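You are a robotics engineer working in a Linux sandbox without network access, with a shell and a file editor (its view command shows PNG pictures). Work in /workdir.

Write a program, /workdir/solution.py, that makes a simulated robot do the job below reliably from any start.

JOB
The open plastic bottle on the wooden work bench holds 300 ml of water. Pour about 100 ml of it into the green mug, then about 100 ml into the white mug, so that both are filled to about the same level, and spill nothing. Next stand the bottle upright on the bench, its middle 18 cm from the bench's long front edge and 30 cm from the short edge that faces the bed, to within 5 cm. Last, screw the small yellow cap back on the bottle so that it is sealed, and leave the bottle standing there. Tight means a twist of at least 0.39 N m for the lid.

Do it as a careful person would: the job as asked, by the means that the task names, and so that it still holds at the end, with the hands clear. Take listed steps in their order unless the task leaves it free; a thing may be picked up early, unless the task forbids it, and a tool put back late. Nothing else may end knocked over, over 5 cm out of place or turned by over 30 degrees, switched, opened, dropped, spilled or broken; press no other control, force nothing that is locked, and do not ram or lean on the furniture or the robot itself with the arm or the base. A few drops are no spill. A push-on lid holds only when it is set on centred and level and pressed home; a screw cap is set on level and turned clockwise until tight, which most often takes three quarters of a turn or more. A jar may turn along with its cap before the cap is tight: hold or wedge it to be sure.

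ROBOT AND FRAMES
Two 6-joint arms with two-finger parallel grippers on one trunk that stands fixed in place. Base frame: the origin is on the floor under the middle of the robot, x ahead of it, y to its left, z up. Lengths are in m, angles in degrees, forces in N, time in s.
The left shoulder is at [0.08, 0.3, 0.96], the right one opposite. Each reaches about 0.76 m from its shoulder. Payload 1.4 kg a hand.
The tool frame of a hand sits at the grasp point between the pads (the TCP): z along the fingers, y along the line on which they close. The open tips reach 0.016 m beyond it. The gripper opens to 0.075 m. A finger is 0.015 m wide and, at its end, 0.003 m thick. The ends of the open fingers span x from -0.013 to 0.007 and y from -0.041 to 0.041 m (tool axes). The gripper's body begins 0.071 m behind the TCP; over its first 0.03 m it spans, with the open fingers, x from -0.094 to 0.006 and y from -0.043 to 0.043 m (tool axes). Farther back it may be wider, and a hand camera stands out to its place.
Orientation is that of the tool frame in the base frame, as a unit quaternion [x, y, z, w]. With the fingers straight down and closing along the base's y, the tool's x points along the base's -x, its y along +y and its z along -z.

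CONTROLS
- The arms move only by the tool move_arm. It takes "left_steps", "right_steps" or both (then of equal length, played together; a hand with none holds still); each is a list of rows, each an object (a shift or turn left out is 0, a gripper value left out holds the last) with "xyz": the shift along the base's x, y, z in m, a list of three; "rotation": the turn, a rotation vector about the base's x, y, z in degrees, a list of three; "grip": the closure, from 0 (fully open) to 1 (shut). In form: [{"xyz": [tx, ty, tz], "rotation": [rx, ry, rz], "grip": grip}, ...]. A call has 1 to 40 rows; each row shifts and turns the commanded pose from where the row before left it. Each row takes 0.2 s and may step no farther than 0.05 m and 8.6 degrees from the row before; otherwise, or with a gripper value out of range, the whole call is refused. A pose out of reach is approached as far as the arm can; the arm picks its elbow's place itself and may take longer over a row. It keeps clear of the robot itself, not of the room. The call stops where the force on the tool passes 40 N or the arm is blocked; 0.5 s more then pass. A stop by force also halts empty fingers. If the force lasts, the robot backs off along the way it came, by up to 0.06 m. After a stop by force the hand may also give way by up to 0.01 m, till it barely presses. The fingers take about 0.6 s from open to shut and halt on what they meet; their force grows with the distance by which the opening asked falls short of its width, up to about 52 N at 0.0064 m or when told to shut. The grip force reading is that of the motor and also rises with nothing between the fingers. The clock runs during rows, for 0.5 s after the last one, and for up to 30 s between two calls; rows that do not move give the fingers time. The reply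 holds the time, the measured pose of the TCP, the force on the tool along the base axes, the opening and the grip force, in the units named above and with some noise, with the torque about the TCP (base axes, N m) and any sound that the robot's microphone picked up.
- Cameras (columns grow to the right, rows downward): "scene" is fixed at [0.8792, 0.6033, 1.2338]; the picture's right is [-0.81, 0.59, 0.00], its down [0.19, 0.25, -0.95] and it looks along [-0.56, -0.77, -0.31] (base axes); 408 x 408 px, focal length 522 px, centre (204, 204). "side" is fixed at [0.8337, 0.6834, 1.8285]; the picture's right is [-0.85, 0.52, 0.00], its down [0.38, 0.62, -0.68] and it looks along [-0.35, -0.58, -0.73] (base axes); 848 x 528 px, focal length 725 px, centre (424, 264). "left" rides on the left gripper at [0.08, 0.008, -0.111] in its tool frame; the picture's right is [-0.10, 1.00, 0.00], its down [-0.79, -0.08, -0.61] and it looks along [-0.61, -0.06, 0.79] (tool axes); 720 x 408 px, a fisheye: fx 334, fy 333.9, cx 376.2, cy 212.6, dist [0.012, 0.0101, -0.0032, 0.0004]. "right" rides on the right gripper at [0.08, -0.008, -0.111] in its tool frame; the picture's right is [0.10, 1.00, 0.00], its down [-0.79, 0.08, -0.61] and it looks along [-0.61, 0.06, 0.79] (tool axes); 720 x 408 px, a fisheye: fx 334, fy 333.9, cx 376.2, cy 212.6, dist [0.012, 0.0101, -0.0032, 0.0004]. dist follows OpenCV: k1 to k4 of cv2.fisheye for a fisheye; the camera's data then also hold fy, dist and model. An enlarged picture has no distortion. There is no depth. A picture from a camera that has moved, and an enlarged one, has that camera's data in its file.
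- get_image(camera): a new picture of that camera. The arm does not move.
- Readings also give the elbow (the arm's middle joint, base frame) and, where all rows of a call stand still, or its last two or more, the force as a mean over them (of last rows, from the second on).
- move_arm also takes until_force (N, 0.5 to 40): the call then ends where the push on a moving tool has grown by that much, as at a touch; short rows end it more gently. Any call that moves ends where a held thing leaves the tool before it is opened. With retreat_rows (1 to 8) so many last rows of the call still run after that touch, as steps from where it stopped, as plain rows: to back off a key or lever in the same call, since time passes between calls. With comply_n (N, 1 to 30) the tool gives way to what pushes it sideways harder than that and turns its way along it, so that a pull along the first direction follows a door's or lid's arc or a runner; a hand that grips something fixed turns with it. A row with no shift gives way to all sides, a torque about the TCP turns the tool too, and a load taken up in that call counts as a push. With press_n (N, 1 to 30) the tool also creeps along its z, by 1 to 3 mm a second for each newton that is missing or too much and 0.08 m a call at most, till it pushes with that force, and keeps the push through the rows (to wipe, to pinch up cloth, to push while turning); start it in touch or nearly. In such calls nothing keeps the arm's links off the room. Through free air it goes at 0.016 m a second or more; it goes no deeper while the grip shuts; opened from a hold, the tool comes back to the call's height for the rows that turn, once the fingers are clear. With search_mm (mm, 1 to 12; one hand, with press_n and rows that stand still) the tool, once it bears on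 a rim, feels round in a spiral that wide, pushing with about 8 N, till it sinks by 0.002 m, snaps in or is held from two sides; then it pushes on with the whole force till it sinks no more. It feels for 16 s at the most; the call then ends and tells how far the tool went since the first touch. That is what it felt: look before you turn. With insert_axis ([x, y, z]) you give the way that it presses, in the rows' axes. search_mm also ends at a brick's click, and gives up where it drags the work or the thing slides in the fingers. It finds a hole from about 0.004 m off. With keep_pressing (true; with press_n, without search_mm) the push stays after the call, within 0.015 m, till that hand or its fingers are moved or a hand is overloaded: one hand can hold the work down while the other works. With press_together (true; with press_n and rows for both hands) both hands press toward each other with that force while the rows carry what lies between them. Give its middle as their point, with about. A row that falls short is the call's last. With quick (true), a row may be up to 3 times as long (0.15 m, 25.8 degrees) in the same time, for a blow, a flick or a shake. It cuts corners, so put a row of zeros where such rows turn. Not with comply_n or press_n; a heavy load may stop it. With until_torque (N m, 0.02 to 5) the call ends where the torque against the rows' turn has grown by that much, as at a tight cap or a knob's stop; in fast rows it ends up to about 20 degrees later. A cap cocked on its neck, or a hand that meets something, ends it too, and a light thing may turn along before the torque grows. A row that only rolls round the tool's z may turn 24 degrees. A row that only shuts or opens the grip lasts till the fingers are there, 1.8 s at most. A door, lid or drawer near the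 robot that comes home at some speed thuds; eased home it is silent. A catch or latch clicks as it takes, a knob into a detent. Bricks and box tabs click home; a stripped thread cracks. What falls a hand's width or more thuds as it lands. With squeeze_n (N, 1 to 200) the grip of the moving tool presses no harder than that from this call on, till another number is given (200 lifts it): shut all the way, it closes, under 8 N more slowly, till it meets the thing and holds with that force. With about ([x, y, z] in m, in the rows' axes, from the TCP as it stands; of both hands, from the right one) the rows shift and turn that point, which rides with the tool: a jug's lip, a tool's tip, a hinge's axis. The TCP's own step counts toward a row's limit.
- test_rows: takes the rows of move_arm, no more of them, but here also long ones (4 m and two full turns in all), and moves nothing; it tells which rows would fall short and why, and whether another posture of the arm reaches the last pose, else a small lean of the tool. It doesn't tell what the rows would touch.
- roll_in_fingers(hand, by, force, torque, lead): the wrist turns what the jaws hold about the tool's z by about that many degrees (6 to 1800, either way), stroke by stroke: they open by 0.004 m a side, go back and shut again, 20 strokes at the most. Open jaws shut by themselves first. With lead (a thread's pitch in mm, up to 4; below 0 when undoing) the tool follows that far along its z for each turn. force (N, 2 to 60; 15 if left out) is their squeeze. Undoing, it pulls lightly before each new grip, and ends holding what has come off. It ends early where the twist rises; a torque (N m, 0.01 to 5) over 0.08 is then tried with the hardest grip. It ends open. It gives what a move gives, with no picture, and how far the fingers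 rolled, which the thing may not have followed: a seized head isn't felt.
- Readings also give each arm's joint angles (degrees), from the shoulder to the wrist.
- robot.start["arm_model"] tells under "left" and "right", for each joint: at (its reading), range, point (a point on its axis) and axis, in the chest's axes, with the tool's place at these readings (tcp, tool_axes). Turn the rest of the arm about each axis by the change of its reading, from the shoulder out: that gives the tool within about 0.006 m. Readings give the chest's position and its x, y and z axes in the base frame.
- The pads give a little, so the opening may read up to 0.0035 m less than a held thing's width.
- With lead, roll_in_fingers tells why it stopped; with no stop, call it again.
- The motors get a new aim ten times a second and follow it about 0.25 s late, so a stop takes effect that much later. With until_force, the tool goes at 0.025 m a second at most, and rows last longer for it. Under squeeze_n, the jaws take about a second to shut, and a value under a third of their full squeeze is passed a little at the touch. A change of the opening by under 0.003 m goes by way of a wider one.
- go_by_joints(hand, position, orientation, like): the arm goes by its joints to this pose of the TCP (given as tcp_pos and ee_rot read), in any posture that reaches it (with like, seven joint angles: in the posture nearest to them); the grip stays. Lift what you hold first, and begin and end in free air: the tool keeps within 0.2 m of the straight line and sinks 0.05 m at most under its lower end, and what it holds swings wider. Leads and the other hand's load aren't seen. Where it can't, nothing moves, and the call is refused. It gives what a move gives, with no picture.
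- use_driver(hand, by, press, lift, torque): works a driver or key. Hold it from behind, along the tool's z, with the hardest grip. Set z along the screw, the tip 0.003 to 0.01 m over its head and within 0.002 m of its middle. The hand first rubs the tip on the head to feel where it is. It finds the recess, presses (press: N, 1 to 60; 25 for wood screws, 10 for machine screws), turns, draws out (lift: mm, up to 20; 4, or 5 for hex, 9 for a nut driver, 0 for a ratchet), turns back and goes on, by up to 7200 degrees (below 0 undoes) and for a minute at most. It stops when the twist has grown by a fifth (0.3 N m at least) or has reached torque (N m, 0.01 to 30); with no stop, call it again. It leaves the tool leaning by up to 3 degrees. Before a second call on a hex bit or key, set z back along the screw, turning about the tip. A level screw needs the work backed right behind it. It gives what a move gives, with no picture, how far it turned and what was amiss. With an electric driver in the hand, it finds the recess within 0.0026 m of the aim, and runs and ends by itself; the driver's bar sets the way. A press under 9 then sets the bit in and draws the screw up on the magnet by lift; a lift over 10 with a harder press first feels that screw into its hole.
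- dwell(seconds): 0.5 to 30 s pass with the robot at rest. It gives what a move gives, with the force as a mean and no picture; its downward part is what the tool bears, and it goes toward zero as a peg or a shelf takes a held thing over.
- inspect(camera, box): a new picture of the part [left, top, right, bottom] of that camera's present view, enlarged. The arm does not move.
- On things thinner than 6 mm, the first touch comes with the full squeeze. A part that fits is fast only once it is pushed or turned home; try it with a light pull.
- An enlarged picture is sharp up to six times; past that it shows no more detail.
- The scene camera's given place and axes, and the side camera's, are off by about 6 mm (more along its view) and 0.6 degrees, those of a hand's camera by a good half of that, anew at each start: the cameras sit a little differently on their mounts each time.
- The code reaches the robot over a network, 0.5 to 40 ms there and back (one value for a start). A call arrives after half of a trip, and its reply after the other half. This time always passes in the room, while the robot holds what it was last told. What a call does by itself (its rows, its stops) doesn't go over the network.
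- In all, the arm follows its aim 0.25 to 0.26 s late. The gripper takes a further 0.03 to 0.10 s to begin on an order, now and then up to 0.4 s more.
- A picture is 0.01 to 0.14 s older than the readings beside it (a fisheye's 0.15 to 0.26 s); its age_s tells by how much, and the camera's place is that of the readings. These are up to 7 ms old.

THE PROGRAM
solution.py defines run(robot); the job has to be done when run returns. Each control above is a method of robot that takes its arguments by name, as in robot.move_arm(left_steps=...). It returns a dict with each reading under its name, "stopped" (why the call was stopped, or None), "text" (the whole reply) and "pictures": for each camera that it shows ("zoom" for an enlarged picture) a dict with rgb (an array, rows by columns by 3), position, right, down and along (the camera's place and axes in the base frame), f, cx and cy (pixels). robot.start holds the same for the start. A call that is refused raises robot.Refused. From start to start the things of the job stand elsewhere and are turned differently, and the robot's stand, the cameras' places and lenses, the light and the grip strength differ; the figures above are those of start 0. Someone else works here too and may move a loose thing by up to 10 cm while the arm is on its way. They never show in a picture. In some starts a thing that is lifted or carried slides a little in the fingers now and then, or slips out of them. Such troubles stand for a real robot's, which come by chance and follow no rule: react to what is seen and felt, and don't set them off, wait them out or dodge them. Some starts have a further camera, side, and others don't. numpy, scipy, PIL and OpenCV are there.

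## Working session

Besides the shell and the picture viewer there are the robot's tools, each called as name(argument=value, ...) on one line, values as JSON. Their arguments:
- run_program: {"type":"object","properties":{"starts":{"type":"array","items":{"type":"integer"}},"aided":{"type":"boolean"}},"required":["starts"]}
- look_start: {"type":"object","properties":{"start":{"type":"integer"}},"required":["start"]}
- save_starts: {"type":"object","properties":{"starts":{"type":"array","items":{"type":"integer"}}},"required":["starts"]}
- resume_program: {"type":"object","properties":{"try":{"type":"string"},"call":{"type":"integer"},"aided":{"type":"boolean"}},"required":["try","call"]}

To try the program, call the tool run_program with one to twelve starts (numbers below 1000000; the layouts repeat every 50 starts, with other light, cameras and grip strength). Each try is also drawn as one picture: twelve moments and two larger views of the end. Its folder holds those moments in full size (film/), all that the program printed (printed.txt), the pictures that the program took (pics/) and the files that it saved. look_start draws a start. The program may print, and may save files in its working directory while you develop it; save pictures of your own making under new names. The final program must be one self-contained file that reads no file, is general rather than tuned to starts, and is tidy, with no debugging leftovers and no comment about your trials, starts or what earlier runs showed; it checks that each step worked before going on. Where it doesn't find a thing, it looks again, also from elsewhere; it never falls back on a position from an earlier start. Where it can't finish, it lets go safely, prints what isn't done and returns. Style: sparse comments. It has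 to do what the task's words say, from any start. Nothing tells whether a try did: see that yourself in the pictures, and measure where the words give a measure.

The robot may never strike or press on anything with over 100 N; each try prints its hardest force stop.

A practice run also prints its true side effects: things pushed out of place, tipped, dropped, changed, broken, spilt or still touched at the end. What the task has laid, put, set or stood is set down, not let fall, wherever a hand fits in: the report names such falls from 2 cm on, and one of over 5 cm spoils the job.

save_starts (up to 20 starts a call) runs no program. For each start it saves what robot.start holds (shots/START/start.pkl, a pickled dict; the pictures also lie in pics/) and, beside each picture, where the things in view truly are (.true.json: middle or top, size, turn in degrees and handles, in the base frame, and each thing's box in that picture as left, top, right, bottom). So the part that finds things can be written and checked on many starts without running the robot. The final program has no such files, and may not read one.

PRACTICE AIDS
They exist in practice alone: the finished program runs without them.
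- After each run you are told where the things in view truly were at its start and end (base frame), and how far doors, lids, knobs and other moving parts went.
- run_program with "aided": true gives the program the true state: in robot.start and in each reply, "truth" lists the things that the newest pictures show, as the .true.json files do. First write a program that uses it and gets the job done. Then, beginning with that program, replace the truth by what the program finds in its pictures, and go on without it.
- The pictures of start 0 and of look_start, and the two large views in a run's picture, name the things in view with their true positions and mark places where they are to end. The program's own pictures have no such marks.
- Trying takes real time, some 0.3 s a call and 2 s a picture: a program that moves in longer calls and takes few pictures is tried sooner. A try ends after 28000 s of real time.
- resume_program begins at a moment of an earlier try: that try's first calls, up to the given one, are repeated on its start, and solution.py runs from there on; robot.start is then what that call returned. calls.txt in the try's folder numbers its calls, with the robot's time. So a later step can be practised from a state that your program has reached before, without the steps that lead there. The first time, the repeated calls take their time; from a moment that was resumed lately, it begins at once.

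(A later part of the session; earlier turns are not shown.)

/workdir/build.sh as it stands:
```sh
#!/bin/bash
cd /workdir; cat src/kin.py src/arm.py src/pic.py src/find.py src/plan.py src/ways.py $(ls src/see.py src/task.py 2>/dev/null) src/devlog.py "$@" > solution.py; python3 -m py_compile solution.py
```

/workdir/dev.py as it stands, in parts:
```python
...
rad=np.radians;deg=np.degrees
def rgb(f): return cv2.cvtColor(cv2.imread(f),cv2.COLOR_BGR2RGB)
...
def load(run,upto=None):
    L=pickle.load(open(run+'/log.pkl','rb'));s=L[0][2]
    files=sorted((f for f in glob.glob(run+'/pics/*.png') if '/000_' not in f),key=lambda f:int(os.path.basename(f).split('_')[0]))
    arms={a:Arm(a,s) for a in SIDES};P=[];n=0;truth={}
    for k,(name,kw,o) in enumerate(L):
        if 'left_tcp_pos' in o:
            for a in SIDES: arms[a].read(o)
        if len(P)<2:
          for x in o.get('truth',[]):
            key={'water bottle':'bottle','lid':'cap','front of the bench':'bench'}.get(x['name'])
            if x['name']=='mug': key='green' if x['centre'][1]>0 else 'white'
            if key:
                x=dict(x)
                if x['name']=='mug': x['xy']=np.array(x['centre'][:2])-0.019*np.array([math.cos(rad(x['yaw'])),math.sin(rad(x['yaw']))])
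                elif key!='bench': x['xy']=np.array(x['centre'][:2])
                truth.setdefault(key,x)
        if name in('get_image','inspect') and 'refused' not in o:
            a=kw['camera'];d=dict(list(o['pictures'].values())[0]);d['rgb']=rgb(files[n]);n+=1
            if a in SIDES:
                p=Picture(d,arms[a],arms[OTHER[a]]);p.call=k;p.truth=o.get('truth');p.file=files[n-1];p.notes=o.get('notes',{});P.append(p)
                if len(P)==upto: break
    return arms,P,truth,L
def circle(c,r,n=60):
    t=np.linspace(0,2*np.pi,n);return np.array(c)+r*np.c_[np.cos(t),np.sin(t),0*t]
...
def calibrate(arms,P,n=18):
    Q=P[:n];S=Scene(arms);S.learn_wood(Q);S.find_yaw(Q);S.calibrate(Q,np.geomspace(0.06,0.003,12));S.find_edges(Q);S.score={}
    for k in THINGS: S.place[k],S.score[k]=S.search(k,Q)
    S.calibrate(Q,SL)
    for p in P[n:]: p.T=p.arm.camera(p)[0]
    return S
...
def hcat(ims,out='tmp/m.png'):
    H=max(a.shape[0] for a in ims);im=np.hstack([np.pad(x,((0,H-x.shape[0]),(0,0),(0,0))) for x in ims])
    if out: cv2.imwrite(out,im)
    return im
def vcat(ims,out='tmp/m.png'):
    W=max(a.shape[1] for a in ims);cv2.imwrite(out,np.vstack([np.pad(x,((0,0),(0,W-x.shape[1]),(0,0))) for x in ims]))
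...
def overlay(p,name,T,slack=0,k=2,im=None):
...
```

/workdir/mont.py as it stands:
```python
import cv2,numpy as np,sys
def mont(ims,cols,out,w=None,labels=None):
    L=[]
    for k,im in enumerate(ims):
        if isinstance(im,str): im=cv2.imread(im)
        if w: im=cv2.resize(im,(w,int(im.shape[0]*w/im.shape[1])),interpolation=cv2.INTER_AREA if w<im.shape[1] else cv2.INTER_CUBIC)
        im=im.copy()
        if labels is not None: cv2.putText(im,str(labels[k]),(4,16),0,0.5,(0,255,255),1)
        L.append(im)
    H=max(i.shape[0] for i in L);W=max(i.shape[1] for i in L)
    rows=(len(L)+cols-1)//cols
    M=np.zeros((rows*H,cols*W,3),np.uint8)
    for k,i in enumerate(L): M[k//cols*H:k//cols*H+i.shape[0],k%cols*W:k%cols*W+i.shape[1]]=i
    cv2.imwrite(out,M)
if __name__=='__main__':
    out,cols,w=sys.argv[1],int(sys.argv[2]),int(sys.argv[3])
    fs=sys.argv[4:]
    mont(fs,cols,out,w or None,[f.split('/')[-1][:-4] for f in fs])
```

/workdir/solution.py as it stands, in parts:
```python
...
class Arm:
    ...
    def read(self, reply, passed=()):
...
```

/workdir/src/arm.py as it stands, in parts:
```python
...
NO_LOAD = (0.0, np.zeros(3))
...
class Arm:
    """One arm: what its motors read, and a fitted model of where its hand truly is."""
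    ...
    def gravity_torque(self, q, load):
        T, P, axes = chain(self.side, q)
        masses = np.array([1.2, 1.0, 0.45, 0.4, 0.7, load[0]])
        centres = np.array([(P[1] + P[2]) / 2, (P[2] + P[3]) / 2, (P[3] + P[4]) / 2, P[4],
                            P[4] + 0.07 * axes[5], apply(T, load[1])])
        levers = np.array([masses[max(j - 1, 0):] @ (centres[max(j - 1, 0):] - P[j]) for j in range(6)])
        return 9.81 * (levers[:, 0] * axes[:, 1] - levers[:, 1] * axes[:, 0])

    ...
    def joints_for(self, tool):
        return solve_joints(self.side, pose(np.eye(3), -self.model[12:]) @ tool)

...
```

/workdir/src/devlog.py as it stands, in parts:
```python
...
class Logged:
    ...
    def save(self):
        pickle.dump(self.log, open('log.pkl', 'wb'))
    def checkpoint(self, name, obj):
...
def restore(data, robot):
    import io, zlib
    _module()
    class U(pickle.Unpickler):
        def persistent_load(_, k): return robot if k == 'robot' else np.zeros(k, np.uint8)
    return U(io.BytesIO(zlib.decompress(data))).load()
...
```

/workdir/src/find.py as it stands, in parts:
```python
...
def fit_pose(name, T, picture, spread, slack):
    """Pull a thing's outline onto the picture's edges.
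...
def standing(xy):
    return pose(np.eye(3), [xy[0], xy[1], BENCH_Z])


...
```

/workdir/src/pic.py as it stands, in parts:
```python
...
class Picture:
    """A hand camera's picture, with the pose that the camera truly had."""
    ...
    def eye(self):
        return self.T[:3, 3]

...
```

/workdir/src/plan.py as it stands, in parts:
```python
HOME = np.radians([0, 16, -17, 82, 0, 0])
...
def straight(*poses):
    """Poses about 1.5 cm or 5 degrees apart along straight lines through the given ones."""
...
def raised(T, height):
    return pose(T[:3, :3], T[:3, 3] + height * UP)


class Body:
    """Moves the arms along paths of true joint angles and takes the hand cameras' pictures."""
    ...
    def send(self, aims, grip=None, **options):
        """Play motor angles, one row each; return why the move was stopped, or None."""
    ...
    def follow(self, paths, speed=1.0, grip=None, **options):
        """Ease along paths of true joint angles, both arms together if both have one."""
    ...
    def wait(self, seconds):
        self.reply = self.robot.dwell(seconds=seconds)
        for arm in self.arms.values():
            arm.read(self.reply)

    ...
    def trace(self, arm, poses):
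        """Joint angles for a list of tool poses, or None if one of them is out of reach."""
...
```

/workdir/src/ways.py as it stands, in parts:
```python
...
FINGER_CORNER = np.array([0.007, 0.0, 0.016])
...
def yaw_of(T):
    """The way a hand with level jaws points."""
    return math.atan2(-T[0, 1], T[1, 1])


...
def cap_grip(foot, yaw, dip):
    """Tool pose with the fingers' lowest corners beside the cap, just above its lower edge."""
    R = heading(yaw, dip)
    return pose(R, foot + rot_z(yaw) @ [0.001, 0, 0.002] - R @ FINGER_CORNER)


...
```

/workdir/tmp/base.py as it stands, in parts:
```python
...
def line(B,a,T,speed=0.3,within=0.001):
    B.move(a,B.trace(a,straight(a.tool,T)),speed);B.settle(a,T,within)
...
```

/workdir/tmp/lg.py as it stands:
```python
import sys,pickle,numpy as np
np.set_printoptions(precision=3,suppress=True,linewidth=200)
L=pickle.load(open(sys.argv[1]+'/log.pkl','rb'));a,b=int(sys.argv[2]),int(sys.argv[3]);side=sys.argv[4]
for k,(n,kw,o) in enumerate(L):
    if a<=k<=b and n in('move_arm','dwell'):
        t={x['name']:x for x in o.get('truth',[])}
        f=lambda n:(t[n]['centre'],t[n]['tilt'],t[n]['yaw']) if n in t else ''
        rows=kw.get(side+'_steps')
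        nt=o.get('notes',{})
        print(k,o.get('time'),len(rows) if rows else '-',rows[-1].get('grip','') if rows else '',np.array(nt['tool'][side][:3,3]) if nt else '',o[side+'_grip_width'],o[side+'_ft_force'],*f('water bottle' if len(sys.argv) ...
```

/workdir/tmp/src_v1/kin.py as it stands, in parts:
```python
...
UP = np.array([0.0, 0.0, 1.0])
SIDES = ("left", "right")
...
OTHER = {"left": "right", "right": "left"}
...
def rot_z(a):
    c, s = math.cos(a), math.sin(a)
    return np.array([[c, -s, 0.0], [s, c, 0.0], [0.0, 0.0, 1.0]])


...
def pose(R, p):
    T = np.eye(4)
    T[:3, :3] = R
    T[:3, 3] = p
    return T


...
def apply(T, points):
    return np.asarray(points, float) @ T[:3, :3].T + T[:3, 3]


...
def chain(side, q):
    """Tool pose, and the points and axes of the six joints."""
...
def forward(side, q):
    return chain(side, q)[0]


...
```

resume_program(try="015_start0", call=104, aided=true)

```text
start 0: the program crashed; ended at 156 s after 6 calls; force stops 0; side effects: water bottle is still touched; picture: runs/016_start0/film.png
truly, at the start (base frame, m): water bottle middle [0.532, -0.08, 0.866], turned -166.0 degrees; mug middle [0.434, 0.155, 0.807], turned -171.0 degrees; mug middle [0.403, -0.247, 0.807], turned -35.0 degrees; front of the bench top [0.41, 0.45, 0.76], turned -90.0 degrees; purple sleep mask middle [0.651, 0.28, 0.763], its own corners [[0.619, 0.355, 0.763], [0.591, 0.224, 0.763], [0.678, 0.208, 0.763], [0.705, 0.335, 0.763]], 91% lying open; lid middle [0.64, 0.08, 0.766], turned -90.0 degrees; purple sleep mask middle [0.646, 0.55, 0.763], its own corners [[0.59, 0.61, 0.763], [0.609, 0.478, 0.763], [0.696, 0.491, 0.763], [0.678, 0.62, 0.763]], 91% lying open; blue sleep mask middle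 [0.798, 0.217, 0.768], its own corners [[0.847, 0.219, 0.763], [0.847, 0.219, 0.768], [0.762, 0.24, 0.768], [0.762, 0.241, 0.763]], 46% lying open
truly, at the end (base frame, m): water bottle middle [0.463, -0.001, 0.867], turned -144.0 degrees; mug middle [0.434, 0.155, 0.807], turned -171.0 degrees; mug middle [0.403, -0.247, 0.807], turned -35.0 degrees; front of the bench top [0.41, 0.45, 0.76], turned -90.0 degrees; lid middle [0.464, -0.001, 0.973], turned -180.0 degrees; purple sleep mask middle [0.651, 0.28, 0.763], its own corners [[0.619, 0.355, 0.763], [0.591, 0.224, 0.763], [0.678, 0.208, 0.763], [0.705, 0.335, 0.763]], 91% lying open; blue sleep mask middle [0.798, 0.217, 0.768], its own corners [[0.847, 0.219, 0.763], [0.847, 0.219, 0.768], [0.762, 0.24, 0.768], [0.762, 0.241, 0.763]], 46% lying open
truly, parts that move: upper mask drawer slides from 0 (shut) to 170 (open) mm: 0 at the start, 0 to 0 on the way, 0 at the end; lower mask drawer slides from 0 (shut) to 170 (open) mm: 0 at the start, 0 to 0 on the way, 0 at the end
Traceback (most recent call last):
  File "solution.py", line 1158, in run
    try: main(robot)
         ~~~~^^^^^^^
  File "solution.py", line 1197, in main
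    B.move(c,[c.joints_for(turn(T,d)) for d in range(0,31,5)],0.8);B.settle(c,turn(T,30))
                                                                   ~~~~~~~~^^^^^^^^^^^^^^
  File "solution.py", line 848, in settle
    self.send({arm: [np.clip(arm.aim + 0.9 * (wanted - arm.joints), nominal - 0.09, nominal + 0.09)]})
    ~~~~~~~~~^^^^^^^^^^^^^^^^^^^^^^^^^^^^^^^^^^^^^^^^^^^^^^^^^^^^^^^^^^^^^^^^^^^^^^^^^^^^^^^^^^^^^^^^^
  File "solution.py", line 803, in send
    self.reply = self.robot.move_arm(**rows, **options)
                 ~~~~~~~~~~~~~~~~~~~^^^^^^^^^^^^^^^^^^^
  File "solution.py", line 1120, in g
    o = f(**kw)
Refused: row 1 steps farther than a row can; nothing moved
```

```bash
cd /workdir; cat runs/016_start0/say.txt; cat runs/016_start0/calls.txt | tail -7; rm runs/016_start0/solution.py; python3 - <<'E'
exec(open('dev.py').read());exec(open('src/devlog.py').read())
B,T=restore(open('runs/015_start0/ck_above_104.pkl','rb').read(),None)
print({k:getattr(v,'shape',None) for k,v in B.scene.__dict__.items()})
E
python3 tmp/lg.py runs/016_start0 0 7 left lid
```

```text
search 150.5 ([0.461, 0.002, 0.973], -180.0, 0) ([0.461, 0.001, 0.867], -144.0, 0) 0.0307 [-5.3  0.4  5.2] 0.04 0.04
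: [[1.0, 0.0, 0.0001], [0.0, 1.0, 0.0], [-0.0001, 0.0, 1.0]] [ -1.6707   3.7746 -11.7486  14.4111   5.079   -0.9327]
wait ([0.461, 0.002, 0.973], -179.0, 0) ([0.461, 0.001, 0.867], -144.0, 0) 0.0307 [-5.7  1.3  6.3] 0.05 0.04
[(-10, 0.67, 0.003), (0, 0.8, 0.002), (10, 0.95, 0.002), (20, 1.12, 0.003), (30, 1.15, 0.002), (40, 1.14, 0.002), (50, 1.15, 0.002), (60, 1.19, -0.001), (70, 1.02, -0.007), (80, 0.86, -0.012), (90, 0.73, -0.014), (100, 0.63, -0.026), (110, 0.27, -0.043)]
   open ([0.461, 0.001, 0.973], -179.0, 0) ([0.461, 0.001, 0.867], -144.0, 0) 0.0478 [-2.8  0.8  2.9] 0.06 -0.03
103 131.8 s move_arm
104 131.8 s inspect
105 150.5 s move_arm
106 150.6 s inspect
107 152.1 s dwell
108 153.3 s move_arm
109 156.2 s move_arm
{'arms': None, 'yaw': (), 'edges': (2,), 'place': None, 'handle': None, 'H': (149, 149), 'slots': None}
1 150.5 10  [0.461 0.014 0.981] 0.0307 [-5.3, 0.4, 5.2] [0.461, 0.002, 0.973] 0 -180.0 
3 152.1 -   0.0307 [-5.7, 1.3, 6.3] [0.461, 0.002, 0.973] 0 -179.0 
4 153.3 2 0.36 [0.46  0.021 0.961] 0.0478 [-2.8, 0.8, 2.9] [0.461, 0.001, 0.973] 0 -179.0 
5 156.2 12  [0.461 0.044 0.937] 0.0475 [6.7, 1.4, 3.0] [0.464, -0.001, 0.973] 1 -180.0 Traceback (most recent call last):
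  File "/workdir/tmp/lg.py", line 10, in <module>
    print(k,o.get('time'),len(rows) if rows else '-',rows[-1].get('grip','') if rows else '',np.array(nt['tool'][side][:3,3]) if nt else '',o[side+'_grip_width'],o[side+'_ft_force'],*f('water bottle' if len(sys.argv)<6 else sys.argv[5]),o['stopped'] or '')
                                                                                                                                            ~^^^^^^^^^^^^^^^^^^^^
KeyError: 'left_grip_width'
```

```bash
cd /workdir; sed -i '/self.H, self.slots = H, slots/d; /getattr(self, "frozen"/d; /H\[slots\[key\], slots\[key\]\] += 1e12/d' src/find.py
python3 - <<'E'
exec(open('dev.py').read());exec(open('src/devlog.py').read())
import io,zlib
class R: pass
r=R()
obj=restore(open('runs/015_start0/ck_above_104.pkl','rb').read(),r)
del obj[0].scene.H, obj[0].scene.slots
for c in (Body,Arm,Scene): c.__module__='<run_path>'
r.log=[0]*105;os.chdir('runs/015_start0');Logged.checkpoint(r,'above',obj)
E
cat > tmp/t12.py <<'E'
exec(open('dev.py').read())
rows=[]
for run in sys.argv[1:]:
    L=pickle.load(open(run+'/log.pkl','rb'));arms={a:Arm(a,L[0][2]) for a in SIDES}
    prev={a:arms[a].q for a in SIDES}
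    for k,(n,kw,o) in enumerate(L):
        if n!='move_arm' or 'notes' not in o: continue
        for s,a in arms.items():
            q0=a.q;a.read(o);aim=o['notes']['aim'][s]
            T,P,A=chain(s,a.q);tau=np.cross(A,T[:3,3]-P)@a.force+A@a.torque
            if s+'_steps' in kw and not 0.05<a.opening<0.066: rows.append(np.array([aim-a.q,tau,a.q-q0,aim-prev[s],a.gravity_torque(a.q,NO_LOAD),[len(kw[s+'_steps'])]*6,[sys.argv.index(run)*2+SIDES.index(s)]*6]))
            prev[s]=aim
R=np.array(rows);print(R.shape);np.save('tmp/R.npy',R)
ims=[]
def plot(x,y,c,xl,yl):
    im=np.full((300,300,3),255,np.uint8);cv2.line(im,(150,0),(150,300),(200,)*3);cv2.line(im,(0,150),(300,150),(200,)*3)
    for a,b,k in zip(x,y,c): cv2.circle(im,(int(150+np.clip(a/xl,-1,1)*145),int(150-b/yl*145)),2,k,-1)
    cv2.putText(im,f'{xl} {yl}',(3,12),0,.4,(0,0,0));return im
for j in range(6):
    d,tau,dq,da,g,n,who=R[:,:,j].T
    X=np.c_[tau,g,np.ones(len(g))];w=np.linalg.lstsq(X,d,rcond=None)[0];print(j,'K',-1/w[0],'g',deg(w[1:]),'res',deg((d-X@w).std()),end=' | ')
    m=abs(dq)>rad(.3);X=np.c_[np.sign(dq),g,np.ones(len(g)),np.sign(dq)*abs(g)];w=np.linalg.lstsq(X[m],d[m],rcond=None)[0];print(deg(w),deg((d-X@w)[m].std()),g.mean())
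    ims.append(plot(deg(dq),deg(d-X[:,1:3]@w[1:3]),[(0,0,255) if k==1 else (255,0,0) for k in n],1.5,1.0))
vcat([hcat(ims[:3],None),hcat(ims[3:],None)])
E
python3 tmp/t12.py runs/013_start0 runs/014_start0 runs/015_start0
```

```text
(144, 7, 6)
0 K 959.9584207296708 g [ 0. -0.] res 0.20975262887126772 | [ 0.213  0.    -0.006  0.   ] 0.1589971477975218 0.0
1 K 156.40046066181839 g [ 0.008 -0.101] res 0.5039437846283273 | [ 0.148 -0.016  0.079  0.057] 0.2732790445885066 7.081234930644403
2 K 224.18647411797573 g [ 0.321 -1.615] res 0.3920756322294669 | [-0.35   0.26  -1.318  0.141] 0.39869277634592937 5.160198372738768
3 K 695.0668758834172 g [-0.38   0.369] res 0.9813716180027018 | [ 0.083 -0.22   0.351  0.455] 1.0449623832462205 0.9100672003574566
4 K 101.09520227039934 g [-0.862  0.05 ] res 0.34656079779061194 | [ 0.18  -0.268  0.014  0.531] 0.2598203542489492 0.06963044972713815
5 K -115.84904288452033 g [0.    0.043] res 0.3204846423172463 | [ 0.33  -0.     0.067  0.   ] 0.2911852365148418 -4.2260188980235244e-18
```

View /workdir/tmp/m.png

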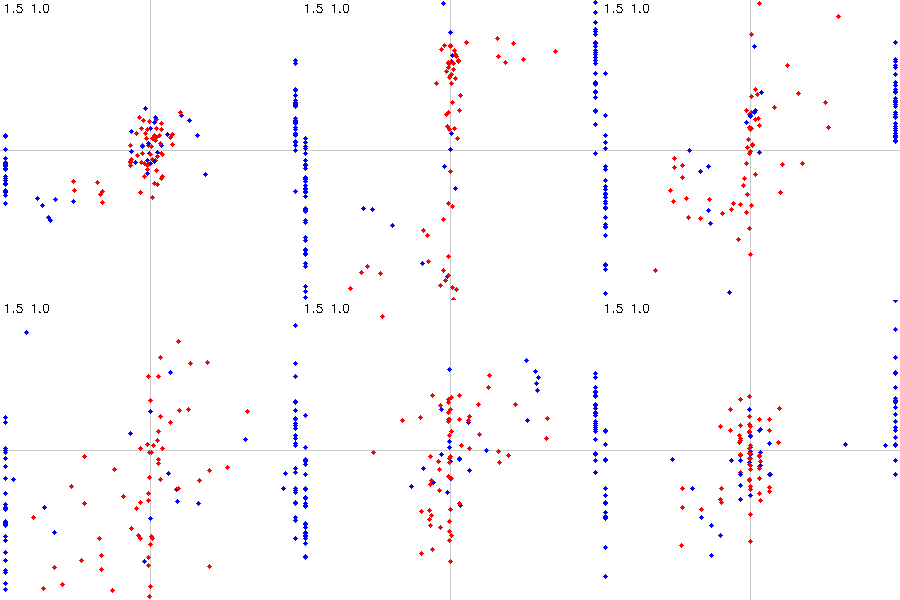

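```bash
cd /workdir; ls runs/016_start0/pics runs/016_start0; cat >> dev.py <<'E'
def ck(f):
    exec(open('/workdir/src/devlog.py').read(),globals());return restore(open(f,'rb').read(),None)
def load2(run,arms):
    """pictures of a resumed run"""
    L=pickle.load(open(run+'/log.pkl','rb'));P=[];n=0
    files=sorted((f for f in glob.glob(run+'/pics/*.png') if '/000_' not in f),key=lambda f:int(os.path.basename(f).split('_')[0]))
    files=files[len(files)-sum(x[0] in('get_image','inspect') and 'refused' not in x[2] for x in L):]
    for k,(name,kw,o) in enumerate(L):
        if 'left_tcp_pos' in o:
            for a in SIDES: arms[a].read(o)
        if name in('get_image','inspect') and 'refused' not in o:
            a=kw['camera'];d=dict(list(o['pictures'].values())[0]);d['rgb']=rgb(files[n]);n+=1
            p=Picture(d,arms[a],arms[OTHER[a]]);p.call=k;p.file=files[n-1];P.append(p)
    return P,L
E
cat > tmp/t13.py <<'E'
exec(open('dev.py').read())
ims=[]
def go(p,g):
    t=p.tool;yaw=yaw_of(t);foot=apply(t,FINGER_CORNER)-rot_z(yaw)@[0.001,0,0.002]
    C,f,s=fit_pose('cap',pose(np.eye(3),foot),p,np.array([.03,.03,.001,.004,.004,.004]),0.005)
    R,f2,s2=fit_pose('ring',standing(g),p,np.array([.002,.002,.001,.006,.006,.004]),0.005)
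    d=rot_z(-yaw)@(C[:3,3]-apply(R,0.2*UP))
    print(p.file[-14:],'dip',round(-deg(math.asin(t[2,2])),1),'roll',round(deg(t[2,1]),1),'cap-exp',rot_z(-yaw)@(C[:3,3]-foot)*1000,deg(rot_z(-yaw)@C[:3,2])[:2],round(f,2),round(s,2),'ring',apply(R,0.2*UP)*1000,round(f2,2),'rel',d*1000)
    ims.append(overlay(p,'ring',R,k=1,im=overlay(p,'cap',C,k=1)))
for run in ('013','015'):
    arms,P,truth,L=load(f'runs/{run}_start0');S=calibrate(arms,P)
    for p in [p for p in P if p.dist is None][5:]: go(p,[0.461,0.001])
B,T=ck('runs/015_start0/ck_above_104.pkl')
for p in load2('runs/016_start0',B.arms)[0]: go(p,[0.461,0.001])
mont(ims,3,'tmp/m.png',450)
E
python3 tmp/t13.py
```

```text
runs/016_start0:
calls.txt
film
film.png
log.pkl
pics
printed.txt
say.txt

runs/016_start0/pics:
125_zoom.json
125_zoom.png
128_zoom.json
128_zoom.png
s/099_zoom.png dip 39.9 roll 0.0 cap-exp [ 4.441 -0.284 -0.06 ] [ 2.662 -0.067] 0.59 0.71 ring [461.094   1.594 963.167] 0.34 rel [ 3.741 -0.426 15.664]
s/101_zoom.png dip 39.9 roll -0.0 cap-exp [ 4.471 -0.277 -0.073] [ 2.659 -0.15 ] 0.59 0.7 ring [460.853   1.56  963.14 ] 0.34 rel [ 4.033 -0.379 15.51 ]
s/117_zoom.png dip 40.0 roll -0.4 cap-exp [ 5.334 -0.292 -0.864] [3.171 0.171] 0.57 0.7 ring [462.773   1.332 964.339] 0.36 rel [ 1.875 -2.605 15.27 ]
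s/124_zoom.png dip 40.1 roll 0.2 cap-exp [ 5.398 -0.31  -0.875] [ 3.155 -0.524] 0.59 0.71 ring [462.983   1.944 963.714] 0.36 rel [ 2.556  0.595 14.837]
s/133_zoom.png dip 37.6 roll 1.3 cap-exp [ 1.879 -0.541  0.259] [ 1.504 -1.4  ] 0.61 0.69 ring [462.842   0.452 963.333] 0.33 rel [ 5.576  3.667 11.022]
s/128_zoom.png dip 33.4 roll 2.5 cap-exp [-2.475 -0.703  1.467] [ 0.494 -1.074] 0.52 0.52 ring [462.359   4.719 960.765] 0.44 rel [-2.548 -0.148  5.114]
```

View /workdir/tmp/m.png

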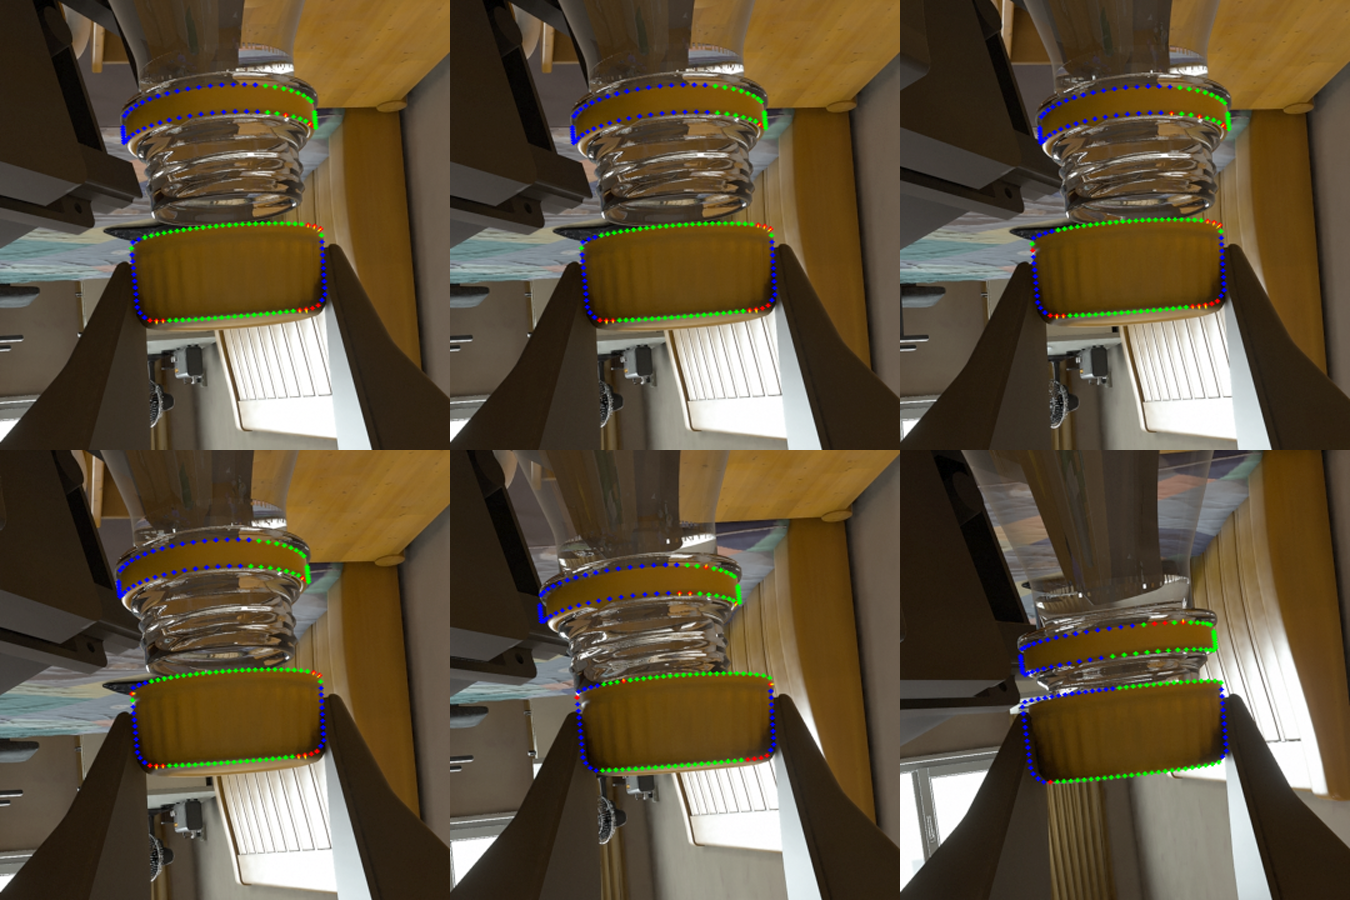

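```bash
cd /workdir; cat > tmp/exp9.py <<'E'
def main(robot):
    B=Body(robot);arms=B.arms
    B.follow({a:B.trace(a,straight(a.tool,raised(a.tool,0.09)))+[HOME] for a in arms.values()})
    Q={arms['left']:arms['left'].joints_for(cap_grip(np.array([.46,.12,1.06]),-0.6,0.7)),arms['right']:arms['right'].joints_for(cap_grip(np.array([.6,-.2,1.06]),0.2,0.3))}
    B.follow({a:[q] for a,q in Q.items()})
    for k in range(3): B.wait(0.5)
    x=np.r_[np.arange(0,1.5,.15),np.arange(1.5,-1.5,-.15),np.arange(-1.5,1.5,.15),np.arange(1.5,-1.5,-.3)]
    for v in x: B.send({a:[q+math.radians(v)*np.array([.5,1,-1,1,.7,.7])] for a,q in Q.items()})
E
./build.sh tmp/base.py tmp/exp9.py
```

```text
(no output)
```

run_program(starts=[0,10], aided=true)

```text
start 0: the program ran to its end; ended at 52 s after 65 calls; force stops 0; side effects: none; picture: runs/017_start0/film.png
truly, at the start (base frame, m): water bottle middle [0.532, -0.08, 0.866], turned -166.0 degrees; mug middle [0.434, 0.155, 0.807], turned -171.0 degrees; mug middle [0.403, -0.247, 0.807], turned -35.0 degrees; front of the bench top [0.41, 0.45, 0.76], turned -90.0 degrees; purple sleep mask middle [0.651, 0.28, 0.763], its own corners [[0.619, 0.355, 0.763], [0.591, 0.224, 0.763], [0.678, 0.208, 0.763], [0.705, 0.335, 0.763]], 91% lying open; lid middle [0.64, 0.08, 0.766], turned -90.0 degrees; purple sleep mask middle [0.646, 0.55, 0.763], its own corners [[0.59, 0.61, 0.763], [0.609, 0.478, 0.763], [0.696, 0.491, 0.763], [0.678, 0.62, 0.763]], 91% lying open; blue sleep mask middle [0.798, 0.217, 0.768], its own corners [[0.847, 0.219, 0.763], [0.847, 0.219, 0.768], [0.762, 0.24, 0.768], [0.762, 0.241, 0.763]], 46% lying open
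truly, at the end (base frame, m): water bottle middle [0.532, -0.08, 0.866], turned -166.0 degrees; mug middle [0.434, 0.155, 0.807], turned -171.0 degrees; mug middle [0.403, -0.247, 0.807], turned -35.0 degrees; front of the bench top [0.41, 0.45, 0.76], turned -90.0 degrees; lid middle [0.64, 0.08, 0.766], turned -90.0 degrees; alarm clock middle [0.967, -0.189, 1.042], turned -102.0 degrees; purple sleep mask middle [0.651, 0.28, 0.763], its own corners [[0.619, 0.355, 0.763], [0.591, 0.224, 0.763], [0.678, 0.208, 0.763], [0.705, 0.335, 0.763]], 91% lying open; upper mask drawer middle [0.926, -0.105, 0.898], slid to 0.0 (shut 0.0, open 0.17)
truly, parts that move: upper mask drawer slides from 0 (shut) to 170 (open) mm: 0 at the start, 0 to 0 on the way, 0 at the end

start 10: the program ran to its end; ended at 52 s after 65 calls; force stops 0; side effects: none; picture: runs/017_start10/film.png
truly, at the start (base frame, m): water bottle middle [0.563, 0.071, 0.866], turned -37.0 degrees; mug middle [0.477, 0.252, 0.807], turned 98.0 degrees; mug middle [0.571, -0.222, 0.807], turned 59.0 degrees; front of the bench top [0.46, 0.4, 0.76], turned -90.0 degrees; purple sleep mask middle [0.701, 0.23, 0.763], its own corners [[0.669, 0.305, 0.763], [0.641, 0.174, 0.763], [0.728, 0.158, 0.763], [0.755, 0.285, 0.763]], 91% lying open; purple sleep mask middle [0.696, 0.5, 0.763], its own corners [[0.64, 0.56, 0.763], [0.659, 0.428, 0.763], [0.746, 0.441, 0.763], [0.728, 0.57, 0.763]], 91% lying open; lid middle [0.69, 0.03, 0.766], turned -90.0 degrees
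truly, at the end (base frame, m): water bottle middle [0.563, 0.071, 0.866], turned -37.0 degrees; mug middle [0.477, 0.252, 0.807], turned 98.0 degrees; mug middle [0.571, -0.222, 0.807], turned 59.0 degrees; front of the bench top [0.46, 0.4, 0.76], turned -90.0 degrees; lid middle [0.69, 0.03, 0.766], turned -90.0 degrees; purple sleep mask middle [0.701, 0.23, 0.763], its own corners [[0.669, 0.305, 0.763], [0.641, 0.174, 0.763], [0.728, 0.158, 0.763], [0.755, 0.285, 0.763]], 91% lying open; upper mask drawer middle [0.976, -0.155, 0.898], slid to 0.0 (shut 0.0, open 0.17); alarm clock middle [1.017, -0.239, 1.042], turned -102.0 degrees
truly, parts that move: upper mask drawer slides from 0 (shut) to 170 (open) mm: 0 at the start, 0 to 0 on the way, 0 at the end
```

```bash
cd /workdir; cat > tmp/t14.py <<'E'
exec(open('dev.py').read())
rows=[]
for run in sys.argv[1:]:
    L=pickle.load(open(run+'/log.pkl','rb'))
    for k in (2,3,4,5): o=L[k][2];print(o['left_tcp_pos'],o['left_ee_rot'],o['left_joint angles'],o['left_elbow'])
    for s in SIDES:
        a=Arm(s,L[0][2]);D=[]
        for n,kw,o in L[6:]: a.read(o);D.append([o['notes']['aim'][s],a.q])
        D=deg(np.array(D));D-=D[0,0];ims=[]
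        for j in range(6):
            im=np.full((220,220,3),255,np.uint8);cv2.line(im,(0,220),(220,0),(200,)*3)
            pts=np.c_[110+D[:,0,j]*55,110-D[:,1,j]*55].astype(np.int32);cv2.polylines(im,[pts],False,(0,0,255));[cv2.circle(im,tuple(p),1,(0,0,0),-1) for p in pts];cv2.rectangle(im,(0,0),(219,219),0);ims.append(im)
        rows.append(hcat(ims,None))
vcat(rows)
E
python3 tmp/t14.py runs/017*
```

```text
[0.457, 0.1247, 1.075] [0.264, 0.869, -0.121, 0.4] [20.9, 3.0, 0.0, 91.2, 37.1, 80.3, -8.4] [0.092, 0.2878, 1.2241]
[0.4569, 0.1246, 1.0749] [0.264, 0.869, -0.121, 0.4] [20.9, 3.0, 0.0, 91.2, 37.1, 80.2, -8.4] [0.092, 0.2878, 1.2241]
[0.4569, 0.1246, 1.0749] [0.264, 0.869, -0.121, 0.4] [20.9, 3.0, 0.0, 91.2, 37.1, 80.2, -8.4] [0.092, 0.2878, 1.2241]
[0.4569, 0.1246, 1.0749] [0.264, 0.869, -0.121, 0.4] [20.9, 3.0, 0.0, 91.2, 37.1, 80.2, -8.4] [0.092, 0.2878, 1.2241]
[0.4565, 0.1248, 1.0746] [0.264, 0.87, -0.122, 0.398] [21.0, 3.1, 0.0, 91.0, 37.4, 80.2, -8.4] [0.092, 0.2881, 1.2238]
[0.4565, 0.1248, 1.0746] [0.264, 0.87, -0.122, 0.398] [21.0, 3.1, 0.0, 91.0, 37.4, 80.2, -8.4] [0.092, 0.2881, 1.2238]
[0.4564, 0.1247, 1.0746] [0.264, 0.87, -0.122, 0.398] [21.0, 3.1, 0.0, 91.0, 37.4, 80.2, -8.4] [0.092, 0.2881, 1.2238]
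[0.4564, 0.1247, 1.0746] [0.264, 0.87, -0.122, 0.398] [21.0, 3.1, 0.0, 91.0, 37.4, 80.2, -8.4] [0.092, 0.2881, 1.2238]
```

View /workdir/tmp/m.png

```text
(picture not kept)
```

```bash
cd /workdir; cat > tmp/t15.py <<'E'
exec(open('dev.py').read())
L=pickle.load(open('runs/017_start0/log.pkl','rb'));s='right'
a=Arm(s,L[0][2])
for n,kw,o in L[6:40]:
    a.read(o);A=forward(s,o['notes']['aim'][s])
    print((A[:3,3]*1000).round(1),(np.array(o[s+'_tcp_pos'])*1000).round(1),(Rotation.from_matrix(A[:3,:3]).as_quat()*1000).round(),(np.array(o[s+'_ee_rot'])*1000).round(),deg(a.q).round(1))
E
python3 tmp/t15.py
```

```text
[ 588.  -202.4 1073.4] [ 588.8 -203.8 1067.5] [-80. 801.  59. 591.] [-78. 805.  58. 585.] [ 9.9 11.6 10.1 -3.7  1.3 -0.3]
[ 588.2 -201.3 1072.7] [ 589.  -203.  1067.6] [-81. 802.  61. 589.] [-80. 805.  60. 585.] [ 9.9 11.6 10.1 -3.7  1.5 -0.3]
[ 588.4 -200.2 1072. ] [ 589.  -202.7 1067.7] [-81. 802.  62. 588.] [-80. 805.  60. 585.] [10.  11.6 10.1 -3.7  1.5 -0.3]
[ 588.5 -199.  1071.3] [ 588.7 -201.9 1067.6] [-82. 803.  64. 587.] [-81. 805.  62. 585.] [10.  11.6 10.1 -3.7  1.7 -0.2]
[ 588.7 -197.9 1070.6] [ 588.7 -201.  1067.6] [-82. 804.  66. 586.] [-81. 805.  62. 585.] [10.1 11.6 10.1 -3.7  1.7 -0.2]
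[ 588.8 -196.7 1069.9] [ 588.4 -199.7 1067.5] [-82. 804.  67. 584.] [-82. 805.  63. 584.] [10.3 11.6 10.1 -3.7  1.6 -0.2]
[ 589.  -195.6 1069.2] [ 587.9 -198.  1066.9] [-83. 805.  69. 583.] [-84. 806.  68. 583.] [10.3 11.6 10.1 -3.5  2.2 -0. ]
[ 589.1 -194.5 1068.5] [ 587.8 -197.5 1066.9] [-83. 806.  70. 582.] [-84. 806.  68. 583.] [10.3 11.6 10.1 -3.5  2.1  0. ]
[ 589.3 -193.3 1067.8] [ 587.9 -196.2 1068. ] [-83. 807.  72. 581.] [-83. 807.  69. 581.] [10.5 11.8  9.4 -2.8  2.1  0.2]
[ 589.4 -192.2 1067.1] [ 587.6 -194.8 1068.3] [-84. 807.  73. 579.] [-85. 807.  71. 580.] [10.5 11.8  9.4 -2.7  2.4  0.2]
[ 589.5 -191.1 1066.4] [ 587.6 -194.1 1068.2] [-84. 808.  75. 578.] [-85. 806.  71. 581.] [10.6 11.8  9.3 -2.7  2.4  0.2]
[ 589.4 -192.2 1067.1] [ 588.1 -195.6 1068.6] [-84. 807.  73. 579.] [-85. 807.  71. 581.] [10.4 11.8  9.3 -2.7  2.5  0.2]
[ 589.3 -193.3 1067.8] [ 587.8 -194.8 1068.3] [-83. 807.  72. 581.] [-85. 806.  71. 581.] [10.5 11.8  9.3 -2.7  2.4  0.2]
[ 589.1 -194.5 1068.5] [ 587.9 -195.2 1068.3] [-83. 806.  70. 582.] [-85. 806.  71. 581.] [10.5 11.8  9.3 -2.7  2.3  0.2]
[ 589.  -195.6 1069.2] [ 588.  -195.8 1068.7] [-83. 805.  69. 583.] [-84. 806.  70. 581.] [10.4 11.8  9.3 -2.7  2.4  0.2]
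[ 588.8 -196.7 1069.9] [ 588.7 -196.8 1069. ] [-82. 804.  67. 584.] [-82. 806.  66. 583.] [10.5 11.8  9.3 -2.9  1.8  0.1]
[ 588.7 -197.9 1070.6] [ 588.9 -197.8 1069. ] [-82. 804.  66. 586.] [-81. 806.  66. 582.] [10.4 11.8  9.3 -2.9  1.8  0.1]
[ 588.5 -199.  1071.3] [ 589.3 -198.1 1069. ] [-82. 803.  64. 587.] [-81. 804.  66. 585.] [10.3 11.8  9.6 -3.5  1.9  0.1]
[ 588.4 -200.2 1072. ] [ 589.3 -198.4 1069.1] [-81. 802.  62. 588.] [-82. 804.  65. 585.] [10.3 11.8  9.6 -3.5  1.8  0. ]
[ 588.2 -201.3 1072.7] [ 589.3 -199.2 1069.1] [-81. 802.  61. 589.] [-80. 805.  63. 585.] [10.3 11.8  9.6 -3.5  1.5  0. ]
[ 588.  -202.4 1073.4] [ 589.3 -199.6 1069.1] [-80. 801.  59. 591.] [-81. 804.  64. 585.] [10.3 11.8  9.6 -3.5  1.6 -0. ]
[ 587.9 -203.6 1074.1] [ 589.1 -200.2 1069.6] [-80. 800.  58. 592.] [-80. 803.  63. 588.] [10.3 11.5 10.2 -4.2  1.4 -0. ]
[ 587.7 -204.7 1074.8] [ 588.9 -201.3 1070.1] [-80. 799.  56. 593.] [-79. 803.  62. 588.] [10.1 11.4 10.2 -4.2  1.4  0. ]
[ 587.5 -205.8 1075.5] [ 589.1 -202.2 1070.3] [-79. 799.  54. 594.] [-79. 802.  59. 589.] [10.1 11.4 10.2 -4.2  1.1 -0.3]
[ 587.3 -207.  1076.2] [ 589.1 -204.  1072.5] [-79. 798.  53. 595.] [-78. 801.  57. 591.] [10.  11.2 10.2 -4.2  1.1 -0.3]
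[ 587.1 -208.1 1076.9] [ 588.1 -205.6 1072.2] [-78. 797.  51. 597.] [-78. 801.  54. 591.] [10.  10.9 10.6 -4.4  0.7 -0.6]
[ 586.9 -209.2 1077.6] [ 588.4 -207.3 1073. ] [-78. 796.  50. 598.] [-78. 801.  53. 592.] [ 9.8 10.8 10.6 -4.4  0.7 -0.7]
[ 586.7 -210.4 1078.3] [ 587.  -208.  1072.9] [-78. 796.  48. 599.] [-77. 799.  51. 595.] [ 9.8 10.4 11.4 -5.1  0.7 -0.8]
[ 586.5 -211.5 1079. ] [ 587.3 -209.6 1073.3] [-77. 795.  47. 600.] [-76. 799.  51. 595.] [ 9.6 10.4 11.3 -5.   0.8 -0.8]
[ 586.3 -212.6 1079.7] [ 587.1 -211.1 1074.8] [-77. 794.  45. 601.] [-75. 798.  46. 596.] [ 9.6 10.2 11.4 -5.1  0.2 -1. ]
[ 586.1 -213.8 1080.4] [ 587.  -211.5 1075.3] [-76. 793.  43. 602.] [-75. 798.  46. 597.] [ 9.5 10.2 11.3 -5.   0.2 -1. ]
[ 586.3 -212.6 1079.7] [ 587.  -211.2 1075.2] [-77. 794.  45. 601.] [-75. 798.  46. 597.] [ 9.6 10.2 11.4 -5.1  0.2 -1. ]
[ 586.5 -211.5 1079. ] [ 587.1 -210.6 1075.6] [-77. 795.  47. 600.] [-76. 798.  46. 597.] [ 9.7 10.2 11.4 -5.1  0.2 -1. ]
[ 586.7 -210.4 1078.3] [ 587.  -209.7 1075.7] [-78. 796.  48. 599.] [-78. 797.  51. 596.] [ 9.5 10.2 11.3 -5.   0.9 -1. ]
```

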